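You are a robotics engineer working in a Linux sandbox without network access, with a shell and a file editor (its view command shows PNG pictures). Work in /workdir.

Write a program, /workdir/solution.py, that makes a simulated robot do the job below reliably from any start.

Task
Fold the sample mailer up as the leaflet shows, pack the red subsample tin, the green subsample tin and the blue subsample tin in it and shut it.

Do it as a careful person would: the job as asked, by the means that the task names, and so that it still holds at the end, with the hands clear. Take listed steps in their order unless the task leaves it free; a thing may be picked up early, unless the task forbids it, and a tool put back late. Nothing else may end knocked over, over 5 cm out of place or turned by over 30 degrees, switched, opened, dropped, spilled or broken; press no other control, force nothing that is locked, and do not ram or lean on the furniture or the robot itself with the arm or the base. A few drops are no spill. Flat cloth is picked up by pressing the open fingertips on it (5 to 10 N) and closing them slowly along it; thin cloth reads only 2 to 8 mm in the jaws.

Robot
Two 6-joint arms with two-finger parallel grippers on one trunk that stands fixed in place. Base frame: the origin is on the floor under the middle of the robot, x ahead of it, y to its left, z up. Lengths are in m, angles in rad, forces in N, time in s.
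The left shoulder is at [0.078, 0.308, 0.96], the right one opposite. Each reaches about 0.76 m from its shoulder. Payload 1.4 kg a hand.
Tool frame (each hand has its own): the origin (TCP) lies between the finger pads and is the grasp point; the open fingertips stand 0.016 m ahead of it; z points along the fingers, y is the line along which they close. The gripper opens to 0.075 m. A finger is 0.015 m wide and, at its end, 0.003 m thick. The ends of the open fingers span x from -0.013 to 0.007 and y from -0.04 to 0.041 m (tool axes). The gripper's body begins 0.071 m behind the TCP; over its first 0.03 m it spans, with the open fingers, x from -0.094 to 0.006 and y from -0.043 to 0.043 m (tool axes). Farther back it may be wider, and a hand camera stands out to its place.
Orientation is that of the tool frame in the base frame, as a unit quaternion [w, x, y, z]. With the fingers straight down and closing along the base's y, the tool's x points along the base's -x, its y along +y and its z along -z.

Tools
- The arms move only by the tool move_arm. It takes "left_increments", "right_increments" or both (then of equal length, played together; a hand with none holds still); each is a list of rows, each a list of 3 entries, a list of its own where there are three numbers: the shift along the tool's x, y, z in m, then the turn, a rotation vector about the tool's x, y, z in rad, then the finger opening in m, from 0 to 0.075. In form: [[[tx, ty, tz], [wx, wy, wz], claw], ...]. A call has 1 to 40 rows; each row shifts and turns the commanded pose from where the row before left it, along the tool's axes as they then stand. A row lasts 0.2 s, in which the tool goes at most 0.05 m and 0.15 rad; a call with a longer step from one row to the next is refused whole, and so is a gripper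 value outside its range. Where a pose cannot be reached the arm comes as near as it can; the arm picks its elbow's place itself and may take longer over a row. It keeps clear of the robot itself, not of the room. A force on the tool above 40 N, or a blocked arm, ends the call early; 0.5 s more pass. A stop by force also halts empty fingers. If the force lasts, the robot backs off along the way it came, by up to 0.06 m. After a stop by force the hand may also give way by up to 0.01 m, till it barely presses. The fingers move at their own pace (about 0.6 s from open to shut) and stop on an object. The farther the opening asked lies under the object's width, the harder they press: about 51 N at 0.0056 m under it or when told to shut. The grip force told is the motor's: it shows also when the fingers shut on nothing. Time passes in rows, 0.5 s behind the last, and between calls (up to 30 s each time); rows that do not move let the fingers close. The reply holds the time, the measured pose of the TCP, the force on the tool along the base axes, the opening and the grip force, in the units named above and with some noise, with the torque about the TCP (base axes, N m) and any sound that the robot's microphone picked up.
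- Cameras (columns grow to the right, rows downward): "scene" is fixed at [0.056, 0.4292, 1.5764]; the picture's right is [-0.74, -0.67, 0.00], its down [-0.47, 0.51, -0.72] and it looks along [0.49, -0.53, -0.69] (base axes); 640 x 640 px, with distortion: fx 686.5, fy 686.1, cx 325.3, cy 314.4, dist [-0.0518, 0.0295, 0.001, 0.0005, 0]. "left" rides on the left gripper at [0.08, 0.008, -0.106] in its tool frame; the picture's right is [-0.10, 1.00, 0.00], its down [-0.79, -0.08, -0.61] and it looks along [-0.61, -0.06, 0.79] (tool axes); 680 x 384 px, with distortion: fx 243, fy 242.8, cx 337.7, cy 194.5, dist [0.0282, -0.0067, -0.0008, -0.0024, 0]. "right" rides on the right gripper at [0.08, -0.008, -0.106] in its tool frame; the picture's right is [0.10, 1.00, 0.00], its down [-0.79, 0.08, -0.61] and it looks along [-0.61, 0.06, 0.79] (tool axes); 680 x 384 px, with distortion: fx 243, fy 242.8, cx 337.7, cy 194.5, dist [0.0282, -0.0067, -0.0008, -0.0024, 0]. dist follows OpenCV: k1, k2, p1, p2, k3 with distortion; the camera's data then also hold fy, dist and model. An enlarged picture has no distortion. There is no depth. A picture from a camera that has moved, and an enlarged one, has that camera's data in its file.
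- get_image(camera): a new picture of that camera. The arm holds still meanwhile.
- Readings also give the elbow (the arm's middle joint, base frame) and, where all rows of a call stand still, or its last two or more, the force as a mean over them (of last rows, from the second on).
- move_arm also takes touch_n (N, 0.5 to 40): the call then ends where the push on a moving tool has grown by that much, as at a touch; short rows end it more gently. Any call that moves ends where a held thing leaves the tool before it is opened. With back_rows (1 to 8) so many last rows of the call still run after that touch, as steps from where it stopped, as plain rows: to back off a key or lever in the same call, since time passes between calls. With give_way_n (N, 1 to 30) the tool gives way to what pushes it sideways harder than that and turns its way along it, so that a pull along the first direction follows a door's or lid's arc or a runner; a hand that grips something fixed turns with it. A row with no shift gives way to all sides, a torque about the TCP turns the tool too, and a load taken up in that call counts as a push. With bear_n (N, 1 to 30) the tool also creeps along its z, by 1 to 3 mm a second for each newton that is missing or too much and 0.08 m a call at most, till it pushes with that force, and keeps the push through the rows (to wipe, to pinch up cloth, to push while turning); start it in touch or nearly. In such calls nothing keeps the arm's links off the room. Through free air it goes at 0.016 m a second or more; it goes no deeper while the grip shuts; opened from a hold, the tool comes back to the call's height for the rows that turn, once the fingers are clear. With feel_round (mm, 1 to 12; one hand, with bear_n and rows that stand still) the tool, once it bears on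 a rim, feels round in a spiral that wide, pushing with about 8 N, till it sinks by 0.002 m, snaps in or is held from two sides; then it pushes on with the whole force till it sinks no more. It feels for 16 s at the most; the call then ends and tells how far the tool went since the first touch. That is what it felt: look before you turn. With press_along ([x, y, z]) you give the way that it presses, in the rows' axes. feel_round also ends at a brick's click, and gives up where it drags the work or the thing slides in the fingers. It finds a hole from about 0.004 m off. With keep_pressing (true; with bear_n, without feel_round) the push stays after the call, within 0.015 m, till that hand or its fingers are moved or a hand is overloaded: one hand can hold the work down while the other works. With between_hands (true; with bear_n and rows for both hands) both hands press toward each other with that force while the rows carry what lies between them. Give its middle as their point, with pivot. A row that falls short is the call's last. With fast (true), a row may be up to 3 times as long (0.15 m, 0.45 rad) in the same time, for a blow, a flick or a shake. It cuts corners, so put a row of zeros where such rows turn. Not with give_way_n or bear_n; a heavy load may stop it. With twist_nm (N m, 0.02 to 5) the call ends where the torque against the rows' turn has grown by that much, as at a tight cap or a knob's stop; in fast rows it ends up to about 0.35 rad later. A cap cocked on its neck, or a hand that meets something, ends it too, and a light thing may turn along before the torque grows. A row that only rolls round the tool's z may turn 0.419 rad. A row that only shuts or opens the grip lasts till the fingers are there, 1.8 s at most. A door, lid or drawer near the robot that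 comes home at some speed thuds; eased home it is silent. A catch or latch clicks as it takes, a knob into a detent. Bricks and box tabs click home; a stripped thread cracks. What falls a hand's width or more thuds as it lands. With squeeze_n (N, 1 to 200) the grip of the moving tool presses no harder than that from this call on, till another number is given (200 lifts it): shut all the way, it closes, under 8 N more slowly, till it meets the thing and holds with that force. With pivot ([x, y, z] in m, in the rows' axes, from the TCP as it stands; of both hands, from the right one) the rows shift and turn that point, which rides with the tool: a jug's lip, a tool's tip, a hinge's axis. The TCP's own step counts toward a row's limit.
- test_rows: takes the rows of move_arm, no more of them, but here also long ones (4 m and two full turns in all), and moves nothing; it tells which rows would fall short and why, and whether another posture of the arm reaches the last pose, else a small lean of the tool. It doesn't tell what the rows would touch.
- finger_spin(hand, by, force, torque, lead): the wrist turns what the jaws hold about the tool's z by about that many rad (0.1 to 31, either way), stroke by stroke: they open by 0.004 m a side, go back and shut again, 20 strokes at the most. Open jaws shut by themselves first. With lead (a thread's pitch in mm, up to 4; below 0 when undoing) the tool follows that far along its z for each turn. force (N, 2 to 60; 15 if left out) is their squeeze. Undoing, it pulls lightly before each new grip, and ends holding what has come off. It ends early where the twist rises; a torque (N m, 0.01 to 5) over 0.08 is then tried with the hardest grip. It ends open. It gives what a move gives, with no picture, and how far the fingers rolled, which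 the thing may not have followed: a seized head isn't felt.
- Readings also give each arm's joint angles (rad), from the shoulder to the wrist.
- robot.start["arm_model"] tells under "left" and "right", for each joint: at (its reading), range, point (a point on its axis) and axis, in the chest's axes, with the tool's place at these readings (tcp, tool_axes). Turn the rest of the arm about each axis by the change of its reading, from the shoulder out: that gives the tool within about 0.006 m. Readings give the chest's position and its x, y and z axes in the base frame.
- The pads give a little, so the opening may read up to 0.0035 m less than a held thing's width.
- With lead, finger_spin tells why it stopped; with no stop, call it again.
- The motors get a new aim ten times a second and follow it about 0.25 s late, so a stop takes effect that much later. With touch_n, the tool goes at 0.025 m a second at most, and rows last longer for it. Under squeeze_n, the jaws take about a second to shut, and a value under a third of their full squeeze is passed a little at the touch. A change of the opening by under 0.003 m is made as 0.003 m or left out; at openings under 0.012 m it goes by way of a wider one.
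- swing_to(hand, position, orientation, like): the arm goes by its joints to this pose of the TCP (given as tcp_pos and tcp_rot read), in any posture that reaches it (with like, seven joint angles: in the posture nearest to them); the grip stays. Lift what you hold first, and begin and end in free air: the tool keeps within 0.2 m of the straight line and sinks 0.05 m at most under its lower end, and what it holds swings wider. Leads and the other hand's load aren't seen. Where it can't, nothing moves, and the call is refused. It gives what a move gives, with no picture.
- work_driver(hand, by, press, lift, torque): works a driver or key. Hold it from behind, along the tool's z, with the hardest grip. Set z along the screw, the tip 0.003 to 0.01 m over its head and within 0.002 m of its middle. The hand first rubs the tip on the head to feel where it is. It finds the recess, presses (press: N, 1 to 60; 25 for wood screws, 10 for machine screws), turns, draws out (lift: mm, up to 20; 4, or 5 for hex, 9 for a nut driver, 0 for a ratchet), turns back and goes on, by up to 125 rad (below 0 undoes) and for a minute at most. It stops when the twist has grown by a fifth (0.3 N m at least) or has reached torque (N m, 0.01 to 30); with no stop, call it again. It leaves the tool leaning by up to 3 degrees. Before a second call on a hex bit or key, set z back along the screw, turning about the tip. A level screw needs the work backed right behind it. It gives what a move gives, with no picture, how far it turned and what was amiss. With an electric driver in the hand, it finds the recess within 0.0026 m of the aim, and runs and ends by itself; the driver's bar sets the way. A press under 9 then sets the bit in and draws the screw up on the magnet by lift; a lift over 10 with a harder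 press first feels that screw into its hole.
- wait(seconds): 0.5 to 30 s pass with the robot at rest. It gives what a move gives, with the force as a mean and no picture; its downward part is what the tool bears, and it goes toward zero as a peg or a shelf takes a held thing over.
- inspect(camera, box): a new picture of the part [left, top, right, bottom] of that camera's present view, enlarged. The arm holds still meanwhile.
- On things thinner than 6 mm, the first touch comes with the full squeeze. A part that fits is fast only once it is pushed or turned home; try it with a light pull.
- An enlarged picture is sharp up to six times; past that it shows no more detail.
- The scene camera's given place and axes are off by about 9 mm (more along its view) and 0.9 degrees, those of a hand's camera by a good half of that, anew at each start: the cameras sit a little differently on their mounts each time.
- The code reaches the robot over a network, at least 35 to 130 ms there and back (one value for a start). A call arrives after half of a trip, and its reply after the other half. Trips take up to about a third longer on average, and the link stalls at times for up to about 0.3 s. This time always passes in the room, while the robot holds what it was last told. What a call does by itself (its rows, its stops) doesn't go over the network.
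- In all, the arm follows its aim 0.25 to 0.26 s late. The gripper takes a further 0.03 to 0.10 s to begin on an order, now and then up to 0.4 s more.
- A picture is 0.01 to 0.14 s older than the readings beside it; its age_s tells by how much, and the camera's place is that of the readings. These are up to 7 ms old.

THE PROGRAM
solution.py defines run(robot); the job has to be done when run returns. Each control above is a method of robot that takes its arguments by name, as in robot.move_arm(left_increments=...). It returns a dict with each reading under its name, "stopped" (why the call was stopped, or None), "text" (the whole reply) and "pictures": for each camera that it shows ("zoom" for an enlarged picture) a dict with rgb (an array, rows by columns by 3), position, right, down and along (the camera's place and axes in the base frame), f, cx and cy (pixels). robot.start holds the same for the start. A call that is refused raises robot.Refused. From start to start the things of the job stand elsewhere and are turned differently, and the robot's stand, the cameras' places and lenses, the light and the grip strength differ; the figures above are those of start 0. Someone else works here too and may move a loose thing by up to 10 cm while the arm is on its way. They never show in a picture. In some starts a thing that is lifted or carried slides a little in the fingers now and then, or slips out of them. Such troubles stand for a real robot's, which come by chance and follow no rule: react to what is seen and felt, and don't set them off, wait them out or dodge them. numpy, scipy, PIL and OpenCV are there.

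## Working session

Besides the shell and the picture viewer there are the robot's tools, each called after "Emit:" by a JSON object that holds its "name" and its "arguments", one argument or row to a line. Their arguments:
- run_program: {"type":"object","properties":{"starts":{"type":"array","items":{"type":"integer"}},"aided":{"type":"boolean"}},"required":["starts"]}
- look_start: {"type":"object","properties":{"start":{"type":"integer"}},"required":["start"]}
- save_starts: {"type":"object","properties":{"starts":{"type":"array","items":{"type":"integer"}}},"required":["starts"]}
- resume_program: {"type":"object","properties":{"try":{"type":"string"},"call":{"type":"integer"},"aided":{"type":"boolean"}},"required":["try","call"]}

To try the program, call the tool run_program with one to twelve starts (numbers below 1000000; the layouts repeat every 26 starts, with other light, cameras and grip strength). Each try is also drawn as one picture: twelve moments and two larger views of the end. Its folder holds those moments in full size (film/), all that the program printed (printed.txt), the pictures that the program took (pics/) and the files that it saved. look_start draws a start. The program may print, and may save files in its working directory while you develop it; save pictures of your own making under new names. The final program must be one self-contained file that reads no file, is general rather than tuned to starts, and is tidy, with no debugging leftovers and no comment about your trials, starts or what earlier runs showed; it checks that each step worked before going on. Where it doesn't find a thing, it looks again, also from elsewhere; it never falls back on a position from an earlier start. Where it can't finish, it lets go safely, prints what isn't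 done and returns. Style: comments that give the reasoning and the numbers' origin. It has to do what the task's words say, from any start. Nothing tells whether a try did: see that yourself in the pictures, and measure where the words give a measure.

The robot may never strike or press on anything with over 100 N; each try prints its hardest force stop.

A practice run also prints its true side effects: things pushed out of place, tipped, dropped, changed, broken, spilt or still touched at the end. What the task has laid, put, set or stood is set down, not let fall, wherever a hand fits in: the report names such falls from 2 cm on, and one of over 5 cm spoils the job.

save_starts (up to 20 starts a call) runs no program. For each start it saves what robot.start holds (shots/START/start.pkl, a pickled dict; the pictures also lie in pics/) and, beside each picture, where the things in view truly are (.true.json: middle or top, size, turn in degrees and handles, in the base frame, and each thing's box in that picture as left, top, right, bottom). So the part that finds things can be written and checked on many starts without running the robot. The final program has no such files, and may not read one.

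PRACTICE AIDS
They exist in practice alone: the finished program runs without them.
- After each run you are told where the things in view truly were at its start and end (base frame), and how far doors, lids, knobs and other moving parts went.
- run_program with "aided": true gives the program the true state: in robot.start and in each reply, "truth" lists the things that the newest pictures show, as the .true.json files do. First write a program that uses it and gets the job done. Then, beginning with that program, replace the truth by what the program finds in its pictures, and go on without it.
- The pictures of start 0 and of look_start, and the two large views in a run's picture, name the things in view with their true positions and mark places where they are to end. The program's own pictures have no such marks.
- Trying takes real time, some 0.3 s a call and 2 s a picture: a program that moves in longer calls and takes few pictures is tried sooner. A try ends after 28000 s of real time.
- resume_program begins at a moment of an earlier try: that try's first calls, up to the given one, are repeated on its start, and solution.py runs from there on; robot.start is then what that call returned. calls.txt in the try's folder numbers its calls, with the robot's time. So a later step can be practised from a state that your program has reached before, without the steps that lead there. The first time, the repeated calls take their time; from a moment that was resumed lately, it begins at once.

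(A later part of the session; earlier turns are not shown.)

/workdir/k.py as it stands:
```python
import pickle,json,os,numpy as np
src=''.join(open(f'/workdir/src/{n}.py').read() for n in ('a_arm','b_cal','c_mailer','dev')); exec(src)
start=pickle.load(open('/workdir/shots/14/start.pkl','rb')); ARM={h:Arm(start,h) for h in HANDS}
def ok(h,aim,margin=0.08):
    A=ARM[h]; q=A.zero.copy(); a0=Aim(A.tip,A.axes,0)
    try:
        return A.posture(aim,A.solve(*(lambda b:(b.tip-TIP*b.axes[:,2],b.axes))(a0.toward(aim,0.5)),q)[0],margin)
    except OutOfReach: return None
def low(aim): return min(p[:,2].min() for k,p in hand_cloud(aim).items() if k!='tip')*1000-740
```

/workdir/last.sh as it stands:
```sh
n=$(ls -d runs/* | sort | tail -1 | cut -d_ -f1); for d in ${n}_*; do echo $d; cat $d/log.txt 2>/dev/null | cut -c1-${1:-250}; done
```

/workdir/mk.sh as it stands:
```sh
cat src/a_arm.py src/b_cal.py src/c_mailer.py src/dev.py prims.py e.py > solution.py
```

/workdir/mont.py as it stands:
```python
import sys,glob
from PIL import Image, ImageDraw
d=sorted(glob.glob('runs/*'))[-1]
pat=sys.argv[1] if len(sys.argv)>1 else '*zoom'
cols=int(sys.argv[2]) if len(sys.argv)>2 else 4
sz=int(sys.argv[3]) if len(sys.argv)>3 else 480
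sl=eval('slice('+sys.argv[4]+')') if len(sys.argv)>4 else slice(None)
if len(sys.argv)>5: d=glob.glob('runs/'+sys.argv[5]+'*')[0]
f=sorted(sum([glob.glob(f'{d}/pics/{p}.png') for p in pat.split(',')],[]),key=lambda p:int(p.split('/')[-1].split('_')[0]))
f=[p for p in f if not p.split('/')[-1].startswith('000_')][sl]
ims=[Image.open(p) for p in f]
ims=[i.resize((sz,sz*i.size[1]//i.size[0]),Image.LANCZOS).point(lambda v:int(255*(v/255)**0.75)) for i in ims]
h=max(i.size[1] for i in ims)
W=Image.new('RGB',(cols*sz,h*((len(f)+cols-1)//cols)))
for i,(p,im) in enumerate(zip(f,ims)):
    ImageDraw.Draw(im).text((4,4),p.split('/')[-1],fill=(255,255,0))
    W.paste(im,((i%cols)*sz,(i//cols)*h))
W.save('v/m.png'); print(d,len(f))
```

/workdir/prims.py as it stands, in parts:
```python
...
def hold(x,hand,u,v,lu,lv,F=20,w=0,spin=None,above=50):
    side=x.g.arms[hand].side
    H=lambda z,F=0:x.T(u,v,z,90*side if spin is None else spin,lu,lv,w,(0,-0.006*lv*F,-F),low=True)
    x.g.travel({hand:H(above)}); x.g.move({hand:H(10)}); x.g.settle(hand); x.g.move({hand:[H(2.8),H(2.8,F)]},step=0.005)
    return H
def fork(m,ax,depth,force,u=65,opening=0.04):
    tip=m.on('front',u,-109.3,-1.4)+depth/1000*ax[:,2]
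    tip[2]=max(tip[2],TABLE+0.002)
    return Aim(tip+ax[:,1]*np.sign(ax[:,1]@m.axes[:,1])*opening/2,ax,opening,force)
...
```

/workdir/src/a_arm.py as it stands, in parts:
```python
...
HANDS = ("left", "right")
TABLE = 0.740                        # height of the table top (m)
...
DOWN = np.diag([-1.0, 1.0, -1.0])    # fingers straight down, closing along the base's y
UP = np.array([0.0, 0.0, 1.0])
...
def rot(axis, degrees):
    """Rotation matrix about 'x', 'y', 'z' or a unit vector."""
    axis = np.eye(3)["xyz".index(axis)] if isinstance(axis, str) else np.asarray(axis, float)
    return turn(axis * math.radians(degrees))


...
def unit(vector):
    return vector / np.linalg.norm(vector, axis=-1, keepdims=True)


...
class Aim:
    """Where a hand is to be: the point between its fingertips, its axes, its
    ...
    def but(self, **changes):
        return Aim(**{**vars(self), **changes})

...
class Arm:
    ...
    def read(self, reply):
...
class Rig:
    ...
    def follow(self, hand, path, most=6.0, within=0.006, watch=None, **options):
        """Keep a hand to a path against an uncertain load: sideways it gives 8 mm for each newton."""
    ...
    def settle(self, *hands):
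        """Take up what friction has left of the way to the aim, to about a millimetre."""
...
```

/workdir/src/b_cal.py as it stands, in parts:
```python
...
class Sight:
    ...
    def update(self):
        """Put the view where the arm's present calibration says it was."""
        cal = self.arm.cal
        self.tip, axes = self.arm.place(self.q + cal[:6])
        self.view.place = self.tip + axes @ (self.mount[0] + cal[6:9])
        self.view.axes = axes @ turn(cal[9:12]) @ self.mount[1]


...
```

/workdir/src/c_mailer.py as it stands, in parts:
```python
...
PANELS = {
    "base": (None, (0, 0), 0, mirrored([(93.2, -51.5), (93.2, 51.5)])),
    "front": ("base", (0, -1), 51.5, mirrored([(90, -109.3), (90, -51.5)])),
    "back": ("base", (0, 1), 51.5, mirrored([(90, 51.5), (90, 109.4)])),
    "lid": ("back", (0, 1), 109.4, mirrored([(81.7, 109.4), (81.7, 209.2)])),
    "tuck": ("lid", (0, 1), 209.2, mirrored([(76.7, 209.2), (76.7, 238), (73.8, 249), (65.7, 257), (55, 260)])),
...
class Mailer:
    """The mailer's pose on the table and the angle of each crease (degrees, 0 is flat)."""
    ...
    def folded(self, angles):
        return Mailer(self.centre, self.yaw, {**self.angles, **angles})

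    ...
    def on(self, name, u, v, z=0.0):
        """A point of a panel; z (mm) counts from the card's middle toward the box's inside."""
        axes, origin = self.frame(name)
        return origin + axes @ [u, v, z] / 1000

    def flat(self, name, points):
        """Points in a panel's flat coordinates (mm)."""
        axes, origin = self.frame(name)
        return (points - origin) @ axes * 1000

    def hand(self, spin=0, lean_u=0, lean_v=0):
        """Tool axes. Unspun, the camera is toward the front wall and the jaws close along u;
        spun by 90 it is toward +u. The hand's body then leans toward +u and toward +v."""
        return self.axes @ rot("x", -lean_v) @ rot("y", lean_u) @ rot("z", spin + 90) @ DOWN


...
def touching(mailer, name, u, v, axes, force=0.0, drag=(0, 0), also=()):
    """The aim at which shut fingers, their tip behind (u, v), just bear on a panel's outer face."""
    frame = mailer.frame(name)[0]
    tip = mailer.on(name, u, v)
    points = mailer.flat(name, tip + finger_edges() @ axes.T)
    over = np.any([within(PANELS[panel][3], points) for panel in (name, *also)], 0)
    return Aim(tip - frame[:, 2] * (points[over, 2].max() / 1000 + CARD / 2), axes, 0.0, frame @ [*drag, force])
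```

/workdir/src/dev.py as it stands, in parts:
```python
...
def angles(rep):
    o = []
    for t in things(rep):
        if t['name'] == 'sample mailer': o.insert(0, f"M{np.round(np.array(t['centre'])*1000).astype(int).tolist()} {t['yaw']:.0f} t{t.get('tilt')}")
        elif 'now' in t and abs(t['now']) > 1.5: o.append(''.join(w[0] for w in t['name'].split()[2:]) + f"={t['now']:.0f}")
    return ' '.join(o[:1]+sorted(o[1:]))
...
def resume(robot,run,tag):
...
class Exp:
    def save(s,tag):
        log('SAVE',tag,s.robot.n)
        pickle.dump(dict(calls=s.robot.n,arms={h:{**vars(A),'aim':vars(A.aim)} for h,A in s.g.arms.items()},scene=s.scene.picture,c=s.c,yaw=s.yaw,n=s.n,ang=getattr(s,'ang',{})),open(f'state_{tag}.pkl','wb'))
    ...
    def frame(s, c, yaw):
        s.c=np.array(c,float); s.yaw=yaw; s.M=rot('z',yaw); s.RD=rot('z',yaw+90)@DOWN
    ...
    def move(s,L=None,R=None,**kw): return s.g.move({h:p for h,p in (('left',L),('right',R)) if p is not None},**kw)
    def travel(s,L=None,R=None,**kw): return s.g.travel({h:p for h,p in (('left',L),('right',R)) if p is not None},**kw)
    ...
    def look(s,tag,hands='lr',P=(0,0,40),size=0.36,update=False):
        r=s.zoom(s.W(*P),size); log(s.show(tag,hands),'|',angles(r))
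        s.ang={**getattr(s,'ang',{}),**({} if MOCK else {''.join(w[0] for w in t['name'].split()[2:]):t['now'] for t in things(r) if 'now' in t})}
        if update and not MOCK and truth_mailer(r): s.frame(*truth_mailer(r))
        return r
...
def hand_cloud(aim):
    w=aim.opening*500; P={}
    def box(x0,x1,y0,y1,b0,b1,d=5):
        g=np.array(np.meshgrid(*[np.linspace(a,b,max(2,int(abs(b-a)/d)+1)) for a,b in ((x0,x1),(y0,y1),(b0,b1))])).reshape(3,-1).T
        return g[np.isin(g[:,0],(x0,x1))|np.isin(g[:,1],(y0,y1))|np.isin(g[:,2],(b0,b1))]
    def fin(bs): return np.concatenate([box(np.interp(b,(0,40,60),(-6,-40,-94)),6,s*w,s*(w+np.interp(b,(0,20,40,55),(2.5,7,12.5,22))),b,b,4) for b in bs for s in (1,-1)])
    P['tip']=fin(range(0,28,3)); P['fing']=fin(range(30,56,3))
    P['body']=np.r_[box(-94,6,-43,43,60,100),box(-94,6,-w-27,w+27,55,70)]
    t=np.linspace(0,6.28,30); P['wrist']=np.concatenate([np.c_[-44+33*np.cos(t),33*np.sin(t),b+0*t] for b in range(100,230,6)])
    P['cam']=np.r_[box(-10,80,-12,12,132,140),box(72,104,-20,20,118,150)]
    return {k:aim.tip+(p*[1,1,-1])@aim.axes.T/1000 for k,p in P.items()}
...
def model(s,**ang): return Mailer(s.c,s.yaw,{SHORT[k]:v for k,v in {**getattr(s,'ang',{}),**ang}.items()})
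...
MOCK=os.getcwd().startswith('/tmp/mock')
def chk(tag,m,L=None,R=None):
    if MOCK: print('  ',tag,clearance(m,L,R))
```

Emit:
{"name": "resume_program", "arguments": {
  "try": "039_start15",
  "call": 39,
  "aided": true
}}

```text
start 15: the program ran to its end; ended at 121 s after 53 calls; force stops 0; side effects: mailer is still touched; picture: runs/040_start15/film.png
truly, at the start (base frame, m): sample mailer middle [0.427, -0.042, 0.741], turned -97.0 degrees; subsample tin middle [0.498, 0.216, 0.749], turned -120.0 degrees; sample mailer inside top [0.431, -0.042, 0.743], turned -97.0 degrees; subsample tin middle [0.609, 0.157, 0.749], turned -179.0 degrees; subsample tin middle [0.563, -0.313, 0.749], turned -100.0 degrees; sample mailer left front ear middle [0.361, 0.079, 0.741], turned to -0.0 degrees (shut 90.0, open 0.0); sample mailer left inner wall middle [0.448, 0.144, 0.741], turned to -0.0 degrees (shut 90.0, open 0.0); sample mailer left wall top middle [0.445, 0.112, 0.741], turned to -0.0 degrees (shut 90.0, open 0.0); sample mailer left outer wall middle [0.441, 0.08, 0.741], turned to -0.0 degrees (shut 90.0, open 0.0); sample mailer right front ear middle [0.336, -0.144, 0.741], turned to -0.0 degrees (shut 90.0, open 0.0); sample mailer front wall middle [0.347, -0.032, 0.741], turned to 0.0 degrees (shut 90.0, open 0.0); sample mailer right outer wall middle [0.413, -0.163, 0.741], turned to -0.0 degrees (shut 90.0, open 0.0); sample mailer left back ear middle [0.518, 0.061, 0.741], turned to 0.0 degrees (shut 90.0, open 0.0); sample mailer right wall top middle [0.409, -0.195, 0.741], turned to -0.0 degrees (shut 90.0, open 0.0); sample mailer right inner wall middle [0.406, -0.227, 0.741], turned to -0.0 degrees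 (shut 90.0, open 0.0); sample mailer right back ear middle [0.493, -0.162, 0.741], turned to 0.0 degrees (shut 90.0, open 0.0)
truly, at the end (base frame, m): sample mailer middle [0.43, -0.037, 0.741], turned -95.0 degrees; subsample tin middle [0.498, 0.216, 0.749], turned -120.0 degrees; sample mailer inside top [0.434, -0.038, 0.743], turned -95.0 degrees; subsample tin middle [0.563, -0.313, 0.749], turned -100.0 degrees; sample mailer front wall middle [0.351, -0.031, 0.749], turned to 15.8 degrees (shut 90.0, open 0.0); sample mailer right lid wing middle [0.521, -0.149, 0.838], turned to 4.7 degrees (shut 90.0, open 0.0); sample mailer back wall middle [0.495, -0.043, 0.767], turned to 62.4 degrees (shut 90.0, open 0.0); sample mailer left outer wall middle [0.441, 0.085, 0.742], turned to 0.6 degrees (shut 90.0, open 0.0); sample mailer left front ear middle [0.362, 0.081, 0.749], turned to -0.0 degrees (shut 90.0, open 0.0); sample mailer left back ear middle [0.504, 0.069, 0.766], turned to 0.2 degrees (shut 90.0, open 0.0); sample mailer right back ear middle [0.485, -0.155, 0.766], turned to 0.1 degrees (shut 90.0, open 0.0); sample mailer left wall top middle [0.444, 0.117, 0.742], turned to -0.0 degrees (shut 90.0, open 0.0); sample mailer right front ear middle [0.343, -0.143, 0.749], turned to 0.0 degrees (shut 90.0, open 0.0); sample mailer lid middle [0.531, -0.046, 0.837], turned to 0.3 degrees (shut 90.0, open 0.0); sample mailer right outer wall middle [0.42, -0.16, 0.742], turned to 0.6 degrees (shut 90.0, open 0.0); sample mailer left inner wall middle [0.446, 0.148, 0.742], turned to -0.0 degrees (shut 90.0, open 0.0)
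truly, parts that move: sample mailer left front ear turns from 90 (shut) to 0 (open) degrees: -0 at the start, -0 to -0 on the way, -0 at the end; sample mailer left inner wall turns from 90 (shut) to 0 (open) degrees: -0 at the start, -0 to -0 on the way, -0 at the end; sample mailer left wall top turns from 90 (shut) to 0 (open) degrees: -0 at the start, -0 to -0 on the way, -0 at the end; sample mailer left outer wall turns from 90 (shut) to 0 (open) degrees: -0 at the start, -0 to 3.1 on the way, 0.6 at the end; sample mailer right front ear turns from 90 (shut) to 0 (open) degrees: -0 at the start, -0 to -0 on the way, 0 at the end; sample mailer front wall turns from 90 (shut) to 0 (open) degrees: 0 at the start, 0 to 24.9 on the way, 15.8 at the end; sample mailer right outer wall turns from 90 (shut) to 0 (open) degrees: -0 at the start, -0 to 1.2 on the way, 0.6 at the end; sample mailer left back ear turns from 90 (shut) to 0 (open) degrees: 0 at the start, 0 to 0.3 on the way, 0.2 at the end
```

```bash
cd /workdir && sh last.sh; python3 mont.py '*zoom' 4 400
```

```text
runs/040_start15
held | l e[1 -3 -5] w0.0 g41 F[2 -3 22] P[-0.0 3.6 -20.0] | r e[2 -1 -1] w0.0 g42 F[-1 -5 -1] P[0.0 0.0 0.0] | M[432, -37, 741] -93 t0 bw=27 fw=16
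92 | l e[1 -3 -5] w0.0 g42 F[1 -4 22] P[-0.0 3.6 -20.0] | r e[2 2 -6] w2.3 g25 F[0 10 -3] P[-0.0 0.4 0.6] | M[432, -37, 741] -93 t0 bw=90 fw=16 l=2 rlw=-2
SAVE d 64
118 | l e[1 -3 -5] w0.0 g41 F[2 -2 22] P[-0.0 3.6 -20.0] | r e[3 3 -1] w2.5 g26 F[-3 10 -3] P[3.1 -0.6 -0.1] | M[430, -38, 741] -95 t0 bw=113 fw=16 l=3
128 | l e[1 -3 -5] w0.0 g42 F[3 -2 22] P[-0.0 3.6 -20.0] | r e[2 7 4] w2.3 g26 F[1 1 11] P[2.4 2.9 -6.8] | M[430, -38, 741] -95 t0 bw=116 fw=16
136 | l e[1 -3 -5] w0.0 g42 F[2 -4 21] P[-0.0 3.6 -20.0] | r e[2 12 10] w2.5 g26 F[3 -1 13] P[-1.0 -3.4 -10.0] | M[430, -38, 741] -95 t0 bw=112 fw=16 l=-8 tf=-3
144 | l e[1 -3 -5] w0.0 g42 F[2 -4 22] P[-0.0 3.6 -20.0] | r e[2 25 20] w2.3 g25 F[5 -1 19] P[-1.7 -2.2 -12.9] | M[430, -38, 741] -95 t0 bw=100 fw=16 l=-5 tf=-3
150 | l e[1 -3 -5] w0.0 g42 F[2 -4 23] P[-0.0 3.6 -20.0] | r e[2 38 25] w2.3 g25 F[4 1 21] P[-0.8 -3.2 -14.3] | M[430, -38, 741] -95 t0 bw=84 fw=16 l=5 tf=-3
back | l e[1 -3 -5] w0.0 g42 F[1 -4 23] P[-0.0 3.6 -20.0] | r e[3 9 -6] w2.6 g26 F[0 8 -4] P[0.0 0.0 0.0] | M[430, -38, 741] -95 t0 bw=69 fw=16 l=-7 rlw=17 tf=-3
rest | l e[1 -3 -5] w0.0 g42 F[2 -3 23] P[-0.0 3.6 -20.0] | r e[6 10 6] w29.5 g0 F[-3 -7 0] P[0.0 0.0 0.0] | M[430, -37, 741] -95 t0 bw=62 fw=16 rlw=5
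SAVE e 92
runs/040_start15 10
```

View /workdir/v/m.png

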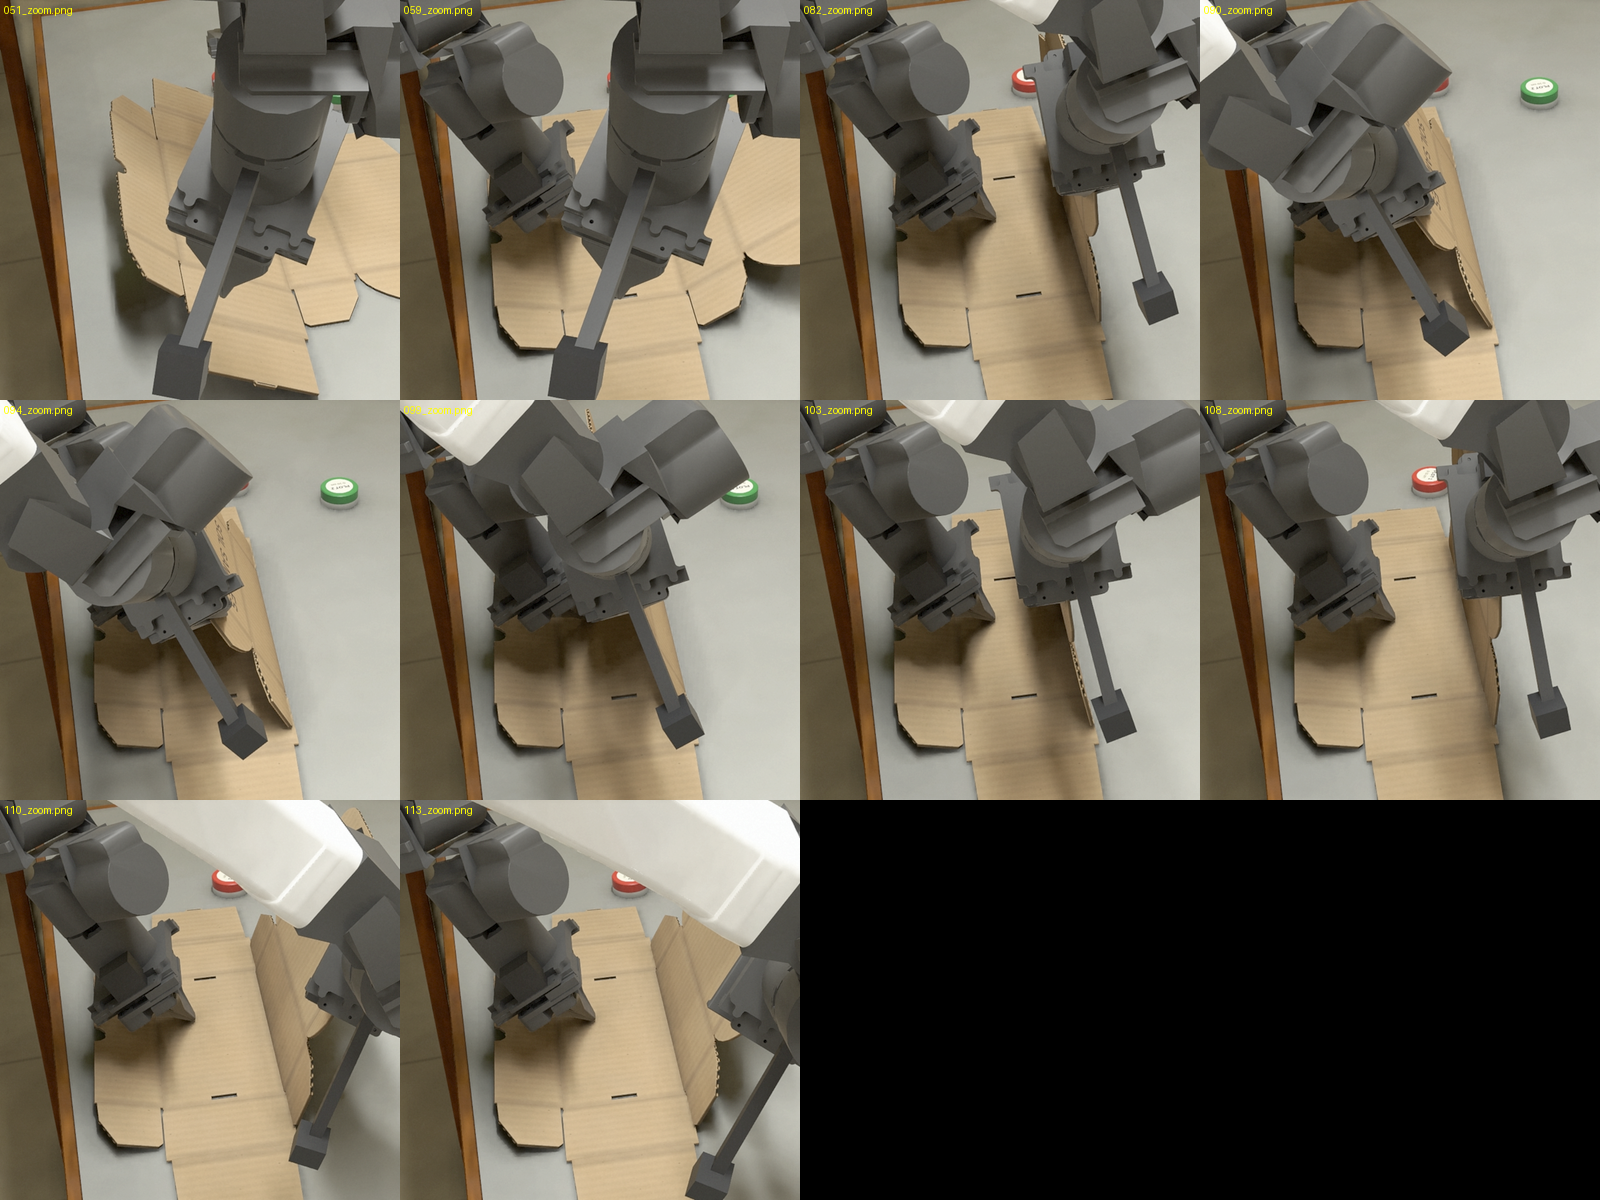

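```bash
cd /workdir && for r in 032 037; do f=$(ls -d runs/${r}_*|head -1); echo $f; sed -n '/^def run(/,$p' $f/solution.py; cat $f/log.txt | cut -c1-210; done
```

```text
runs/032_start14
def run(robot):
    x=resume(robot,'031','a'); T=x.T; A=x.g.arms['right']
    P=lambda v,z,F=(0,0,0),tv=-25:T(55,v,z,90,25,tv,75,F,f=1)
    def arc(th,r,F,tv=-25):
        t=math.radians(th); return P(-51.5-r*math.cos(t)-1.4*math.sin(t),1.4+r*math.sin(t)-1.4*math.cos(t),(0,F*math.sin(t),F*math.cos(t)),tv)
    def edge(th,depth,F,N,tv=-25):
        t=math.radians(th); l=math.radians(-tv); r=57.8
        return P(-51.5-r*math.cos(t)-1.4*math.sin(t)+depth*math.sin(l),1.4+r*math.sin(t)-1.4*math.cos(t)-depth*math.cos(l),(0,F*math.sin(t)+N*math.cos(t),F*math.cos(t)-N*math.sin(t)),tv=tv)
    a=x.ang['fw']
    x.move(R=[edge(a,15,0,0),edge(a,15,0,2),edge(35,15,3,2),edge(50,15,3,1.5)],step=0.006); x.look('50','r')
    x.g.follow('right',[arc(t,46,4) for t in (65,78,90)],step=0.008); x.look('90','r')
    last=60
    for top in (90,110,130,150,175):
        if top>90: x.g.follow('right',[arc(t,46,4,-20) for t in list(range(last+35,top-5,15))+[top,top]],step=0.01); x.look(f'{top}','r')
        last=int(0.64*top-12)-20
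        x.move(R=[arc(t,46,0,-20) for t in list(range(top-30,last,-15))+[last]],step=0.015); x.look('rest','r')
        x.save(f'c{top}')
50 | r e[-3 -5 -3] w75.0 g1 F[-1 -5 -6] P[0.0 3.3 0.8] | M[415, -36, 742] -94 t0 fw=45
90 | r e[-1 -2 -1] w75.0 g1 F[1 -9 -2] P[1.1 6.8 2.3] | M[416, -37, 742] -93 t0 fw=87
rest | r e[3 -1 -2] w74.8 g0 F[2 2 3] P[0.0 0.0 0.0] | M[416, -37, 741] -93 t0 fw=42
SAVE c90 57
110 | r e[-0 -2 -2] w75.0 g1 F[0 -8 1] P[2.7 2.9 -0.8] | M[417, -37, 741] -93 t0 fw=106
rest | r e[2 -3 -0] w74.8 g0 F[2 1 4] P[0.0 0.0 0.0] | M[417, -37, 741] -93 t0 fw=55
SAVE c110 70
130 | r e[-1 -2 -3] w75.0 g1 F[0 -8 2] P[3.1 1.3 -2.4] | M[417, -37, 741] -93 t0 fw=129
rest | r e[2 -1 -2] w74.8 g0 F[-2 5 -2] P[0.0 0.0 0.0] | M[417, -37, 741] -93 t0 fw=67
SAVE c130 82
150 | r e[1 -6 -2] w75.0 g1 F[5 -9 12] P[-0.1 4.4 -9.0] | M[417, -37, 741] -93 t0 fw=146 lfe=-26 rfe=-26
rest | r e[1 -1 -1] w74.8 g0 F[-2 4 -2] P[0.0 0.0 0.0] | M[417, -37, 741] -93 t0 fw=83 lfe=-8 rfe=-8
SAVE c150 101
175 | r e[1 -10 8] w74.8 g0 F[5 -6 23] P[0.5 -0.5 -9.9] | M[417, -37, 741] -93 t0 fw=161 lfe=-78 rfe=-78
rest | r e[1 -1 -1] w74.8 g0 F[-2 6 -2] P[0.0 0.0 0.0] | M[417, -37, 741] -93 t0 fw=94 lfe=-42 rfe=-42
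SAVE c175 123
runs/037_start15
def run(robot):
    x=Exp(robot); T=x.T; g=x.g
    pry(x)
    if MOCK: x.ang={'fw':6}
    x.save('a'); m=x.model(); ax=m.hand(90,8,-25); V=m.axes[:,1]
    def Fk(th,k=1,depth=15):
        a=m.folded({'front':th}); fr=a.frame('front')[0]
        return fork(a,ax,min(depth,(58*math.sin(math.radians(th))-1)/0.9),k*(fr@[0,2.5,3.0]))
    th=m.angles['front']; p=Fk(th,0); back=p.but(tip=p.tip-0.012*V)
    x.move(R=back.but(tip=back.tip+0.05*UP))
    H=hold(x,'left',-55,-20,-25,0)
    x.move(R=back.but(tip=back.tip+0.006*UP)); g.settle('right'); x.move(R=[back,p,p.but(push=2.5*V)],step=0.004); x.look('under')
    chk('0',m,H(2.8),p)
    x.move(R=[Fk(t) for t in (th+4,15,25,35,45,55)],step=0.006); x.look('55')
    x.move(R=[Fk(55,0),Fk(35,0),Fk(35,0).but(tip=Fk(35,0).tip-0.015*V)],L=[H(2.8,20)]*3); x.move(L=[H(2.8),H(30)]); x.look('rest',update=True)
    if MOCK: x.ang={'fw':22}
    x.save('b'); m=x.model()
    def Lf(th,k=1):
        a=tilted(m,th); e=a.on('front',65,-109.3); r=unit(m.at(65,51.5,0)-e)
        return fork(a,ax,16,k*(2.5*r+(1.6 if th<25 else 1.1)*np.cross(m.axes[:,0],r)))
    p=Lf(0,0); back=p.but(tip=p.tip-0.012*V)
    H=hold(x,'left',-50,85,-25,0)
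    x.move(R=back); x.move(R=[p,p.but(push=2*V)],step=0.004)
    x.move(R=[Lf(t) for t in (3,10,20,30,40,50)],step=0.01); x.look('lift'); chk('50',tilted(m,50),H(2.8),Lf(50))
    x.move(R=[Lf(50,0),Lf(35,0),Lf(20,0),Lf(20,0).but(tip=Lf(20,0).tip-0.03*V),Lf(20,0).but(tip=Lf(20,0).tip-0.03*V+0.05*UP),T(200,-60,110,70,20,0)],step=0.02); x.look('down')
    x.move(L=[H(2.8),H(80)],step=0.01); x.look('free',update=True); x.save('c')
start 15 True
crack | r e[0 -3 1] w64.4 g8 F[4 -8 20] P[-0.0 0.0 -18.0] | M[425, -41, 741] -97 t0 fw=28
re | r e[0 -4 1] w75.0 g0 F[-5 4 -0] P[0.0 0.0 0.0] | M[425, -41, 742] -97 t0 fw=7
SAVE a 11
under | l e[2 -5 -4] w0.0 g42 F[3 0 21] P[-0.0 0.0 -20.0] | r e[0 -0 0] w40.2 g1 F[3 -6 1] P[0.0 2.5 0.0] | M[425, -41, 741] -97 t0 fw=7
55 | l e[1 -3 -4] w0.0 g42 F[1 -0 22] P[-0.0 0.0 -20.0] | r e[5 -5 -6] w40.4 g2 F[1 -5 -7] P[0.0 3.9 -0.3] | M[432, -39, 741] -93 t0 fw=38
rest | l e[3 6 6] w0.0 g41 F[-0 -0 -2] P[0.0 0.0 0.0] | r e[2 -1 -1] w40.0 g0 F[-3 3 -2] P[0.0 0.0 0.0] | M[432, -39, 741] -93 t0 fw=15
SAVE b 27
lift | l e[1 -3 -5] w0.0 g41 F[4 4 22] P[-0.0 -0.0 -20.0] | r e[-2 -3 -5] w40.2 g1 F[4 -7 -1] P[-0.0 2.3 -1.4] | M[447, -40, 778] -92 t45 bw=44 fw=25
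down | l e[1 -3 -5] w0.0 g42 F[2 3 21] P[-0.0 -0.0 -20.0] | r e[2 4 -0] w0.0 g42 F[1 -6 -2] P[0.0 0.0 0.0] | M[434, -39, 756] -93 t16 bw=16 low=2
free | l e[-1 1 -1] w0.0 g41 F[0 -1 -3] P[0.0 0.0 0.0] | r e[0 -0 1] w0.0 g42 F[-0 -6 -1] P[0.0 0.0 0.0] | M[434, -39, 756] -93 t17 bw=16
SAVE c 40
```

View /workdir/v/hand.png

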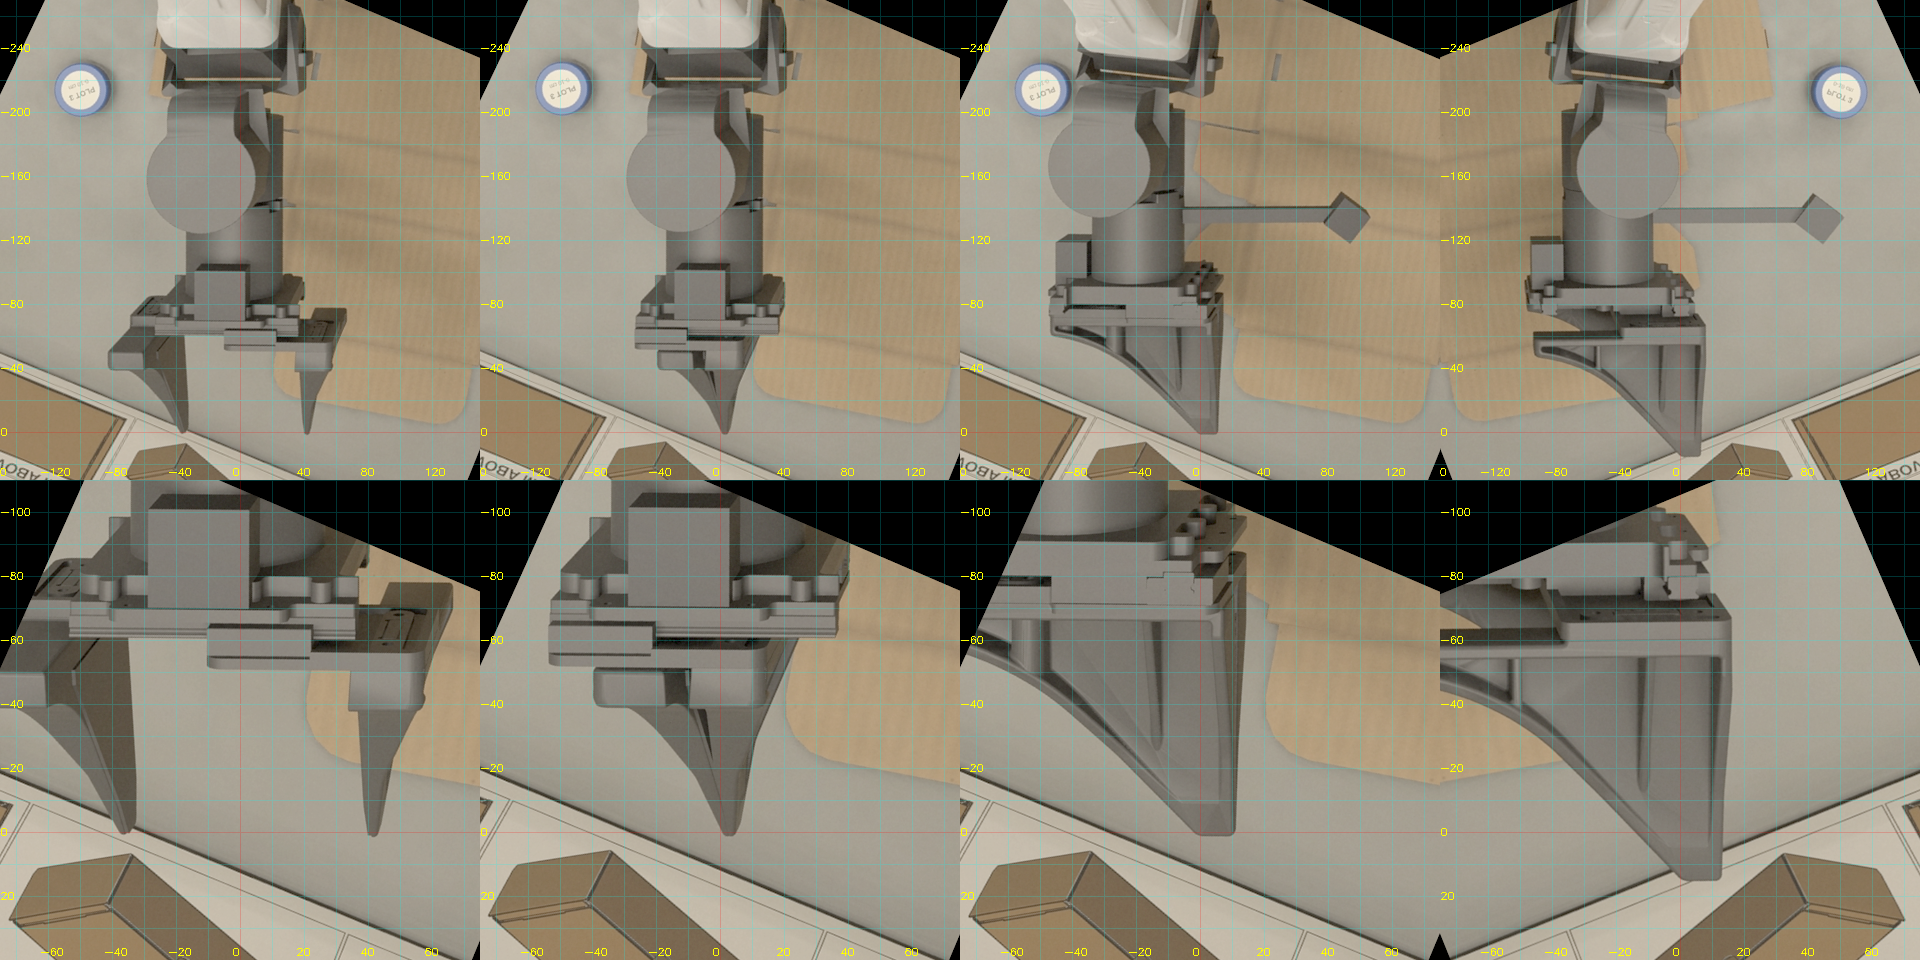

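```bash
cd /workdir && python3 - <<'E'
s=open('src/dev.py').read()
s=s.replace("for b in range(100,230,6)])","for b in range(100,135,6)]+[np.c_[-44+60*np.cos(t),60*np.sin(t),b+0*t] for b in range(135,250,8)])")
open('src/dev.py','w').write(s)
E
cat >> prims.py <<'E'
def front_sweep(x,top=150):
    g=x.g; T=x.T
    if MOCK: x.ang.update(bw=62,fw=16)
    m=x.model(); ax=m.hand(90,20,-25); V=m.axes[:,1]
    def Fk(th,k=1,depth=15):
        a=m.folded({'front':th}); fr=a.frame('front')[0]
        return fork(a,ax,min(depth,(58*math.sin(math.radians(th))-4)/0.9),k*(fr@[0,2.0,3.0]),u=55)
    def arc(th,F):
        a=m.folded({'front':th}); fr=a.frame('front')[0]
        return Aim(a.on('front',55,-51.5-46,-1.4)+ax[:,1]*np.sign(ax[:,1]@V)*0.02,ax,0.04,fr@[0,0,F])
    th=m.angles['front']; p=Fk(th,0); back=p.but(tip=p.tip-0.012*V)
    H=hold(x,'left',-50,28,-25,0,w=22); x.travel(R=back.but(tip=back.tip+0.09*UP))
    x.move(R=back.but(tip=back.tip+0.006*UP)); g.settle('right'); x.move(R=[back,p,p.but(push=2*V)],step=0.004)
    x.move(R=[Fk(t) for t in (25,35,50)],step=0.006)
    for t in (65,78,90,105,120,135,top,top):
        chk(t,m.folded({'front':t}),H(2.8),arc(t,4)); g.follow('right',[arc(t,4)],step=0.01,most=8)
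    x.look('top')
    e=arc(60,0); x.move(R=[arc(t,0) for t in (130,110,90,70)]+[e.but(tip=e.tip+0.04*UP)],step=0.015); x.look('rest',update=True)
    return H
def ears(x,hand,H=None,top=125):
    g=x.g; s=g.arms[hand].side; other=HANDS[s<0]; m=x.model(); U=m.axes[:,0]*s
    for wall,sv in (('front',-1),('back',1)):
        name=f'{hand} {wall} ear'
        def E(t,F,gap=0):
            a=m.folded({name:t}); spin=45 if sv<0 else np.interp(t,(0,90),(15,70))
            ax=m.axes@rot('y',s*(45 if sv<0 else np.interp(t,(0,90),(60,50))))@rot('z',s*spin+90)@DOWN
            p=touching(a,name,s*122,sv*(51.5+27),ax,F); p=p.but(tip=p.tip-gap*a.frame(name)[0][:,2])
            chk(f'{name} {t}',a,**{hand[0].upper():p,other[0].upper():g.arms[other].aim}); return p
        t0=m.angles[name]; p=E(t0,0,0.01); out=p.but(tip=p.tip+0.035*U)
        x.g.travel({hand:out.but(tip=out.tip+0.06*UP)}); g.move({hand:[out,p]})
        g.follow(hand,[E(t,2) for t in (15,40,65,90,110,top)],step=0.01,most=3); x.look(name,hand[0])
        e=E(70,0); g.move({hand:[E(100,0),e,e.but(tip=e.tip+0.04*U),e.but(tip=e.tip+0.08*U+0.05*UP)]}); x.look('rest',hand[0],update=True)
        if MOCK: x.ang[hand[0]+wall[0]+'e']=70
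        m=x.model()
def unhold(x,hand,up=70):
    a=x.g.arms[hand].aim; a=a.but(push=np.zeros(3)); x.g.move({hand:[a,a.but(tip=a.tip+0.008*UP),a.but(tip=a.tip+up/1000*UP)]},step=0.02)
E
cat > e.py <<'E'
def run(robot):
    x=resume(robot,'040','e'); T=x.T
    a=x.g.arms['right'].aim; x.move(R=a.but(tip=a.tip+x.M@[0.05,0,0.03])); unhold(x,'left',40)
    front_sweep(x); x.save('f')
    if MOCK: x.ang['fw']=84
    ears(x,'right'); x.save('g')
E
sh mk.sh && python3 mock.py 15
```

```text
   65 L.tip/base 0, R.tip/front X7
   78 L.tip/base 0, R.tip/front X10, LR body 23
   90 L.tip/base 0, R.tip/front 0, LR body 17
   105 L.tip/base 0, R.tip/front 0, LR fing 10
   120 L.tip/base 0, R.tip/front X0, LR body 3
   135 L.tip/base 0, R.tip/front X1, LR body 2
   150 L.tip/base 0, R.tip/front X1, LR body 1
   150 L.tip/base 0, R.tip/front X1, LR body 1
   right front ear 0.0 L.tip/base 0
   right front ear 15 L.tip/base 0, R.tip/right front ear 0
   right front ear 40 L.tip/base 0, R.tip/right front ear 0
   right front ear 65 L.tip/base 0, R.tip/right front ear 0
   right front ear 90 L.tip/base 0, R.tip/right front ear 0
   right front ear 110 L.tip/base 0, R.tip/right front ear 0
   right front ear 125 L.tip/base 0, R.tip/right front ear 0
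   right front ear 70 L.tip/base 0, R.tip/right front ear 0
   right front ear 100 L.tip/base 0, R.tip/right front ear 0
   right back ear 0.1 L.tip/base 0
   right back ear 15 L.tip/base 0, R.tip/right back ear 0
   right back ear 40 L.tip/base 0, R.tip/right back ear 0, R.fing/right wing 0, R.body/right wing X18
   right back ear 65 L.tip/base 0, R.tip/right back ear 0, R.fing/right wing 1, R.body/right wing X20
   right back ear 90 L.tip/base 0, R.tip/right back ear 0, R.body/right wing 5
   right back ear 110 L.tip/base 0, R.tip/right back ear 0, R.body/right wing 5
   right back ear 125 L.tip/base 0, R.tip/right back ear 0, R.body/right wing 3
   right back ear 70 L.tip/base 0, R.tip/right back ear 0, R.body/right wing X13
   right back ear 100 L.tip/base 0, R.tip/right back ear 0, R.body/right wing 6
15 ok 54 68
```

```bash
cd /workdir && cat >> k.py <<'E'
_HC={}
def cloud(aim):
    k=round(aim.opening,3)
    if k not in _HC:
        c=hand_cloud(Aim([0,0,0],np.eye(3),k)); _HC[k]=(np.concatenate([c['tip'],c['fing']]),np.concatenate([c['body'][::2],c['wrist'],c['cam'][::2]]))
    return [aim.tip+p@aim.axes.T for p in _HC[k]]
def pdist(m,name,p):
    f=m.flat(name,p); cs=np.array(PANELS[name][3],float); al=unit(np.roll(cs,-1,0)-cs); off=f[:,None,:2]-cs
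    d=np.maximum(0,-(al[:,0]*off[...,1]-al[:,1]*off[...,0]).min(1)); return np.hypot(d,np.maximum(0,abs(f[:,2])-1.4)).min()
def gap(m,aim,ignore=(),skip=()):
    f,b=cloud(aim); al=np.r_[f,b]; o=[((b[:,2].min()-TABLE)*1000,'table')]
    for n in PANELS:
        if n not in skip: o.append((pdist(m,n,b if n in ignore else al),n))
    return min(o)
def apart(a,b):
    from scipy.spatial import cKDTree
    return cKDTree(np.concatenate(cloud(a))).query(np.concatenate(cloud(b)))[0].min()*1000
E
cat > /tmp/t.py <<'E'
exec(open('/workdir/k.py').read())
for bw in (62,70):
  m=Mailer([0.43,-0.03,TABLE],-95,{'back':bw,'front':84,'right front ear':70})
  for t in (0,20,40,65,90,125):
    a=m.folded({'right back ear':t}); R=[]
    for spin in (-30,0,30,60,90):
      for lu in (40,50,60,70):
        for lv in (-20,0,20):
          ax=m.hand(spin,lu,lv); p=touching(a,'right back ear',124,51.5+27,ax)
          d=a.flat('right back ear',p.tip)[2]
          if d>-12 and ok('right',p) is not None: R.append((round(gap(a,p,('right back ear',))[0]),spin,lu,lv))
    print(bw,t,sorted(R)[::-1][:7])
E
python3 /tmp/t.py
```

```text
62 0 [(10, 30, 60, 20), (7, 30, 50, 20), (2, 60, 60, 20), (1, 0, 40, 20), (0, 90, 50, 20), (0, 90, 40, 20), (0, 60, 50, 20)]
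62 20 [(19, 0, 60, 0), (17, 0, 60, -20), (16, 30, 60, 20), (14, 0, 50, 0), (11, -30, 40, 0), (8, 30, 60, 0), (7, 0, 70, 0)]
62 40 [(28, -30, 50, -20), (23, -30, 40, -20), (21, 0, 60, 0), (21, 0, 60, -20), (18, 60, 50, -20), (13, 0, 50, -20), (13, -30, 60, -20)]
62 65 [(29, 90, 50, -20), (28, 60, 40, -20), (26, 60, 50, -20), (24, -30, 50, -20), (19, 90, 50, 0), (19, -30, 60, -20), (19, -30, 40, -20)]
62 90 [(29, 90, 50, -20), (29, 90, 40, -20), (29, 60, 50, -20), (29, 60, 40, -20), (20, 90, 50, 0), (19, 90, 40, 0), (15, -30, 60, -20)]
62 125 [(27, 60, 40, -20), (24, 60, 50, -20), (20, 90, 40, -20), (19, 90, 50, -20), (11, 90, 50, 0), (11, 90, 40, 0), (8, 90, 60, 0)]
70 0 [(13, 30, 60, 20), (10, 30, 50, 20), (7, 60, 60, 20), (3, 0, 70, 0), (3, 0, 40, 20), (2, 30, 70, 20), (2, 30, 40, 20)]
70 20 [(23, -30, 50, -20), (19, 0, 60, 0), (18, 30, 60, 20), (18, 0, 60, -20), (14, 0, 50, -20), (13, 0, 50, 0), (9, 30, 60, 0)]
70 40 [(26, -30, 50, -20), (21, 0, 60, 0), (21, 0, 60, -20), (18, -30, 40, -20), (12, -30, 60, -20), (11, 30, 70, 20), (11, 30, 60, 20)]
70 65 [(27, 90, 50, -20), (20, -30, 50, -20), (17, -30, 60, -20), (15, 60, 50, -20), (15, 60, 40, -20), (14, 0, 70, 0), (14, -30, 40, -20)]
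70 90 [(24, 90, 50, -20), (24, 90, 40, -20), (22, 60, 40, -20), (20, 60, 50, -20), (12, 90, 50, 0), (12, -30, 60, -20), (11, 90, 40, 0)]
70 125 [(19, 60, 40, -20), (17, 90, 50, -20), (17, 90, 40, -20), (16, 60, 50, -20), (4, 90, 60, 0), (4, 90, 50, 0), (4, 90, 40, 0)]
```

```bash
cd /workdir && python3 - <<'E'
s=open('prims.py').read()
s=s.replace("""            a=m.folded({name:t}); spin=45 if sv<0 else np.interp(t,(0,90),(15,70))
            ax=m.axes@rot('y',s*(45 if sv<0 else np.interp(t,(0,90),(60,50))))@rot('z',s*spin+90)@DOWN
""","""            a=m.folded({name:t}); k=(0,20,40,65,90)
            spin,lu,lv=(45,45,0) if sv<0 else [np.interp(t,k,c) for c in ((15,0,5,50,70),(60,60,58,50,45),(12,0,-20,-20,-20))]
            ax=m.hand(s*spin,s*lu,lv)
""").replace("s*122,sv","s*124,sv")
s=s.replace("m.hand(90,20,-25)","m.hand(90,25,-25)").replace("u=55)","u=65)").replace("a.on('front',55,","a.on('front',65,").replace("hold(x,'left',-50,28,-25,0,w=22)","hold(x,'left',-65,28,-28,0,w=22)")
open('prims.py','w').write(s)
E
sh mk.sh && python3 mock.py 15 | sed 's/L.tip.base 0,//' | grep -E 'LR|fing|body|wrist|cam|^15'
```

```text
   150  R.tip/front X1, LR body 21
   150  R.tip/front X1, LR body 21
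15 call 41 the right hand cannot reach [ 0.499 -0.203  0.815] [6]
```

```bash
cd /workdir && sed -i 's/out.but(tip=out.tip+0.06\*UP)}); g.move({hand:\[out,p\]})/out.but(tip=out.tip+0.01*UP)}); g.move({hand:[out,p]})/; s/(12,0,-20,-20,-20)/(6,0,-20,-20,-20)/' prims.py && sh mk.sh && python3 mock.py 15 | sed 's/L.tip.base 0,//' | grep -E 'LR|fing|body|wrist|cam|^15'
```

```text
   150  R.tip/front X1, LR body 21
   150  R.tip/front X1, LR body 21
15 ok 54 69
```

Emit:
{"name": "resume_program", "arguments": {
  "try": "040_start15",
  "call": 92,
  "aided": true
}}

```text
start 15: the program crashed; ended at 175 s after 45 calls; force stops 0; side effects: mailer is still touched; picture: runs/041_start15/film.png
truly, at the start (base frame, m): sample mailer middle [0.427, -0.042, 0.741], turned -97.0 degrees; subsample tin middle [0.498, 0.216, 0.749], turned -120.0 degrees; sample mailer inside top [0.431, -0.042, 0.743], turned -97.0 degrees; subsample tin middle [0.609, 0.157, 0.749], turned -179.0 degrees; subsample tin middle [0.563, -0.313, 0.749], turned -100.0 degrees; sample mailer left front ear middle [0.361, 0.079, 0.741], turned to -0.0 degrees (shut 90.0, open 0.0); sample mailer left inner wall middle [0.448, 0.144, 0.741], turned to -0.0 degrees (shut 90.0, open 0.0); sample mailer left wall top middle [0.445, 0.112, 0.741], turned to -0.0 degrees (shut 90.0, open 0.0); sample mailer left outer wall middle [0.441, 0.08, 0.741], turned to -0.0 degrees (shut 90.0, open 0.0); sample mailer right front ear middle [0.336, -0.144, 0.741], turned to -0.0 degrees (shut 90.0, open 0.0); sample mailer front wall middle [0.347, -0.032, 0.741], turned to 0.0 degrees (shut 90.0, open 0.0); sample mailer right outer wall middle [0.413, -0.163, 0.741], turned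 to -0.0 degrees (shut 90.0, open 0.0); sample mailer left back ear middle [0.518, 0.061, 0.741], turned to 0.0 degrees (shut 90.0, open 0.0); sample mailer right wall top middle [0.409, -0.195, 0.741], turned to -0.0 degrees (shut 90.0, open 0.0); sample mailer right inner wall middle [0.406, -0.227, 0.741], turned to -0.0 degrees (shut 90.0, open 0.0); sample mailer right back ear middle [0.493, -0.162, 0.741], turned to 0.0 degrees (shut 90.0, open 0.0)
truly, at the end (base frame, m): sample mailer middle [0.443, -0.043, 0.741], turned -87.0 degrees; subsample tin middle [0.498, 0.216, 0.749], turned -120.0 degrees; sample mailer inside top [0.447, -0.043, 0.743], turned -87.0 degrees; subsample tin middle [0.563, -0.313, 0.749], turned -100.0 degrees; sample mailer left back ear middle [0.502, 0.073, 0.766], turned to 0.2 degrees (shut 90.0, open 0.0); sample mailer left outer wall middle [0.436, 0.08, 0.742], turned to 0.3 degrees (shut 90.0, open 0.0); sample mailer left wall top middle [0.435, 0.112, 0.742], turned to -0.0 degrees (shut 90.0, open 0.0); sample mailer back wall middle [0.509, -0.039, 0.767], turned to 61.3 degrees (shut 90.0, open 0.0); sample mailer left front ear middle [0.373, 0.066, 0.766], turned to -0.0 degrees (shut 90.0, open 0.0); sample mailer right inner wall middle [0.454, -0.229, 0.742], turned to -0.0 degrees (shut 90.0, open 0.0); sample mailer left lid wing middle [0.541, 0.066, 0.837], turned to 0.4 degrees (shut 90.0, open 0.0); sample mailer left inner wall middle [0.433, 0.143, 0.742], turned to -0.0 degrees (shut 90.0, open 0.0); sample mailer right wall top middle [0.452, -0.197, 0.742], turned to -0.0 degrees (shut 90.0, open 0.0); sample mailer front wall middle [0.379, -0.046, 0.767], turned to 63.9 degrees (shut 90.0, open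 0.0); sample mailer right front ear middle [0.404, -0.145, 0.775], turned to 64.3 degrees (shut 90.0, open 0.0); sample mailer right outer wall middle [0.45, -0.165, 0.742], turned to 0.1 degrees (shut 90.0, open 0.0)
truly, parts that move: sample mailer left front ear turns from 90 (shut) to 0 (open) degrees: -0 at the start, -0 to -0 on the way, -0 at the end; sample mailer left inner wall turns from 90 (shut) to 0 (open) degrees: -0 at the start, -0 to -0 on the way, -0 at the end; sample mailer left wall top turns from 90 (shut) to 0 (open) degrees: -0 at the start, -0 to -0 on the way, -0 at the end; sample mailer left outer wall turns from 90 (shut) to 0 (open) degrees: -0 at the start, -0 to 2.5 on the way, 0.3 at the end; sample mailer right front ear turns from 90 (shut) to 0 (open) degrees: -0 at the start, -0 to 126.9 on the way, 64.3 at the end; sample mailer front wall turns from 90 (shut) to 0 (open) degrees: 0 at the start, 0 to 129.6 on the way, 63.9 at the end; sample mailer right outer wall turns from 90 (shut) to 0 (open) degrees: -0 at the start, -0 to 1.1 on the way, 0.1 at the end; sample mailer left back ear turns from 90 (shut) to 0 (open) degrees: 0 at the start, 0 to 0.3 on the way, 0.2 at the end
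Traceback (most recent call last):
  File "solution.py", line 882, in run
    ears(x,'right'); x.save('g')
    ~~~~^^^^^^^^^^^
  File "solution.py", line 870, in ears
    x.g.travel({hand:out.but(tip=out.tip+0.01*UP)}); g.move({hand:[out,p]})
    ~~~~~~~~~~^^^^^^^^^^^^^^^^^^^^^^^^^^^^^^^^^^^^^
  File "solution.py", line 303, in travel
    ends = {hand: self.arms[hand].posture(goal, self.arms[hand].q) for hand, goal in goals.items()}
                  ~~~~~~~~~~~~~~~~~~~~~~~^^^^^^^^^^^^^^^^^^^^^^^^^
  File "solution.py", line 157, in posture
    raise OutOfReach(f"the {self.hand} hand cannot reach {np.round(aim.tip, 3)}")
<run_path>.OutOfReach: the right hand cannot reach [ 0.537 -0.197  0.764]
```

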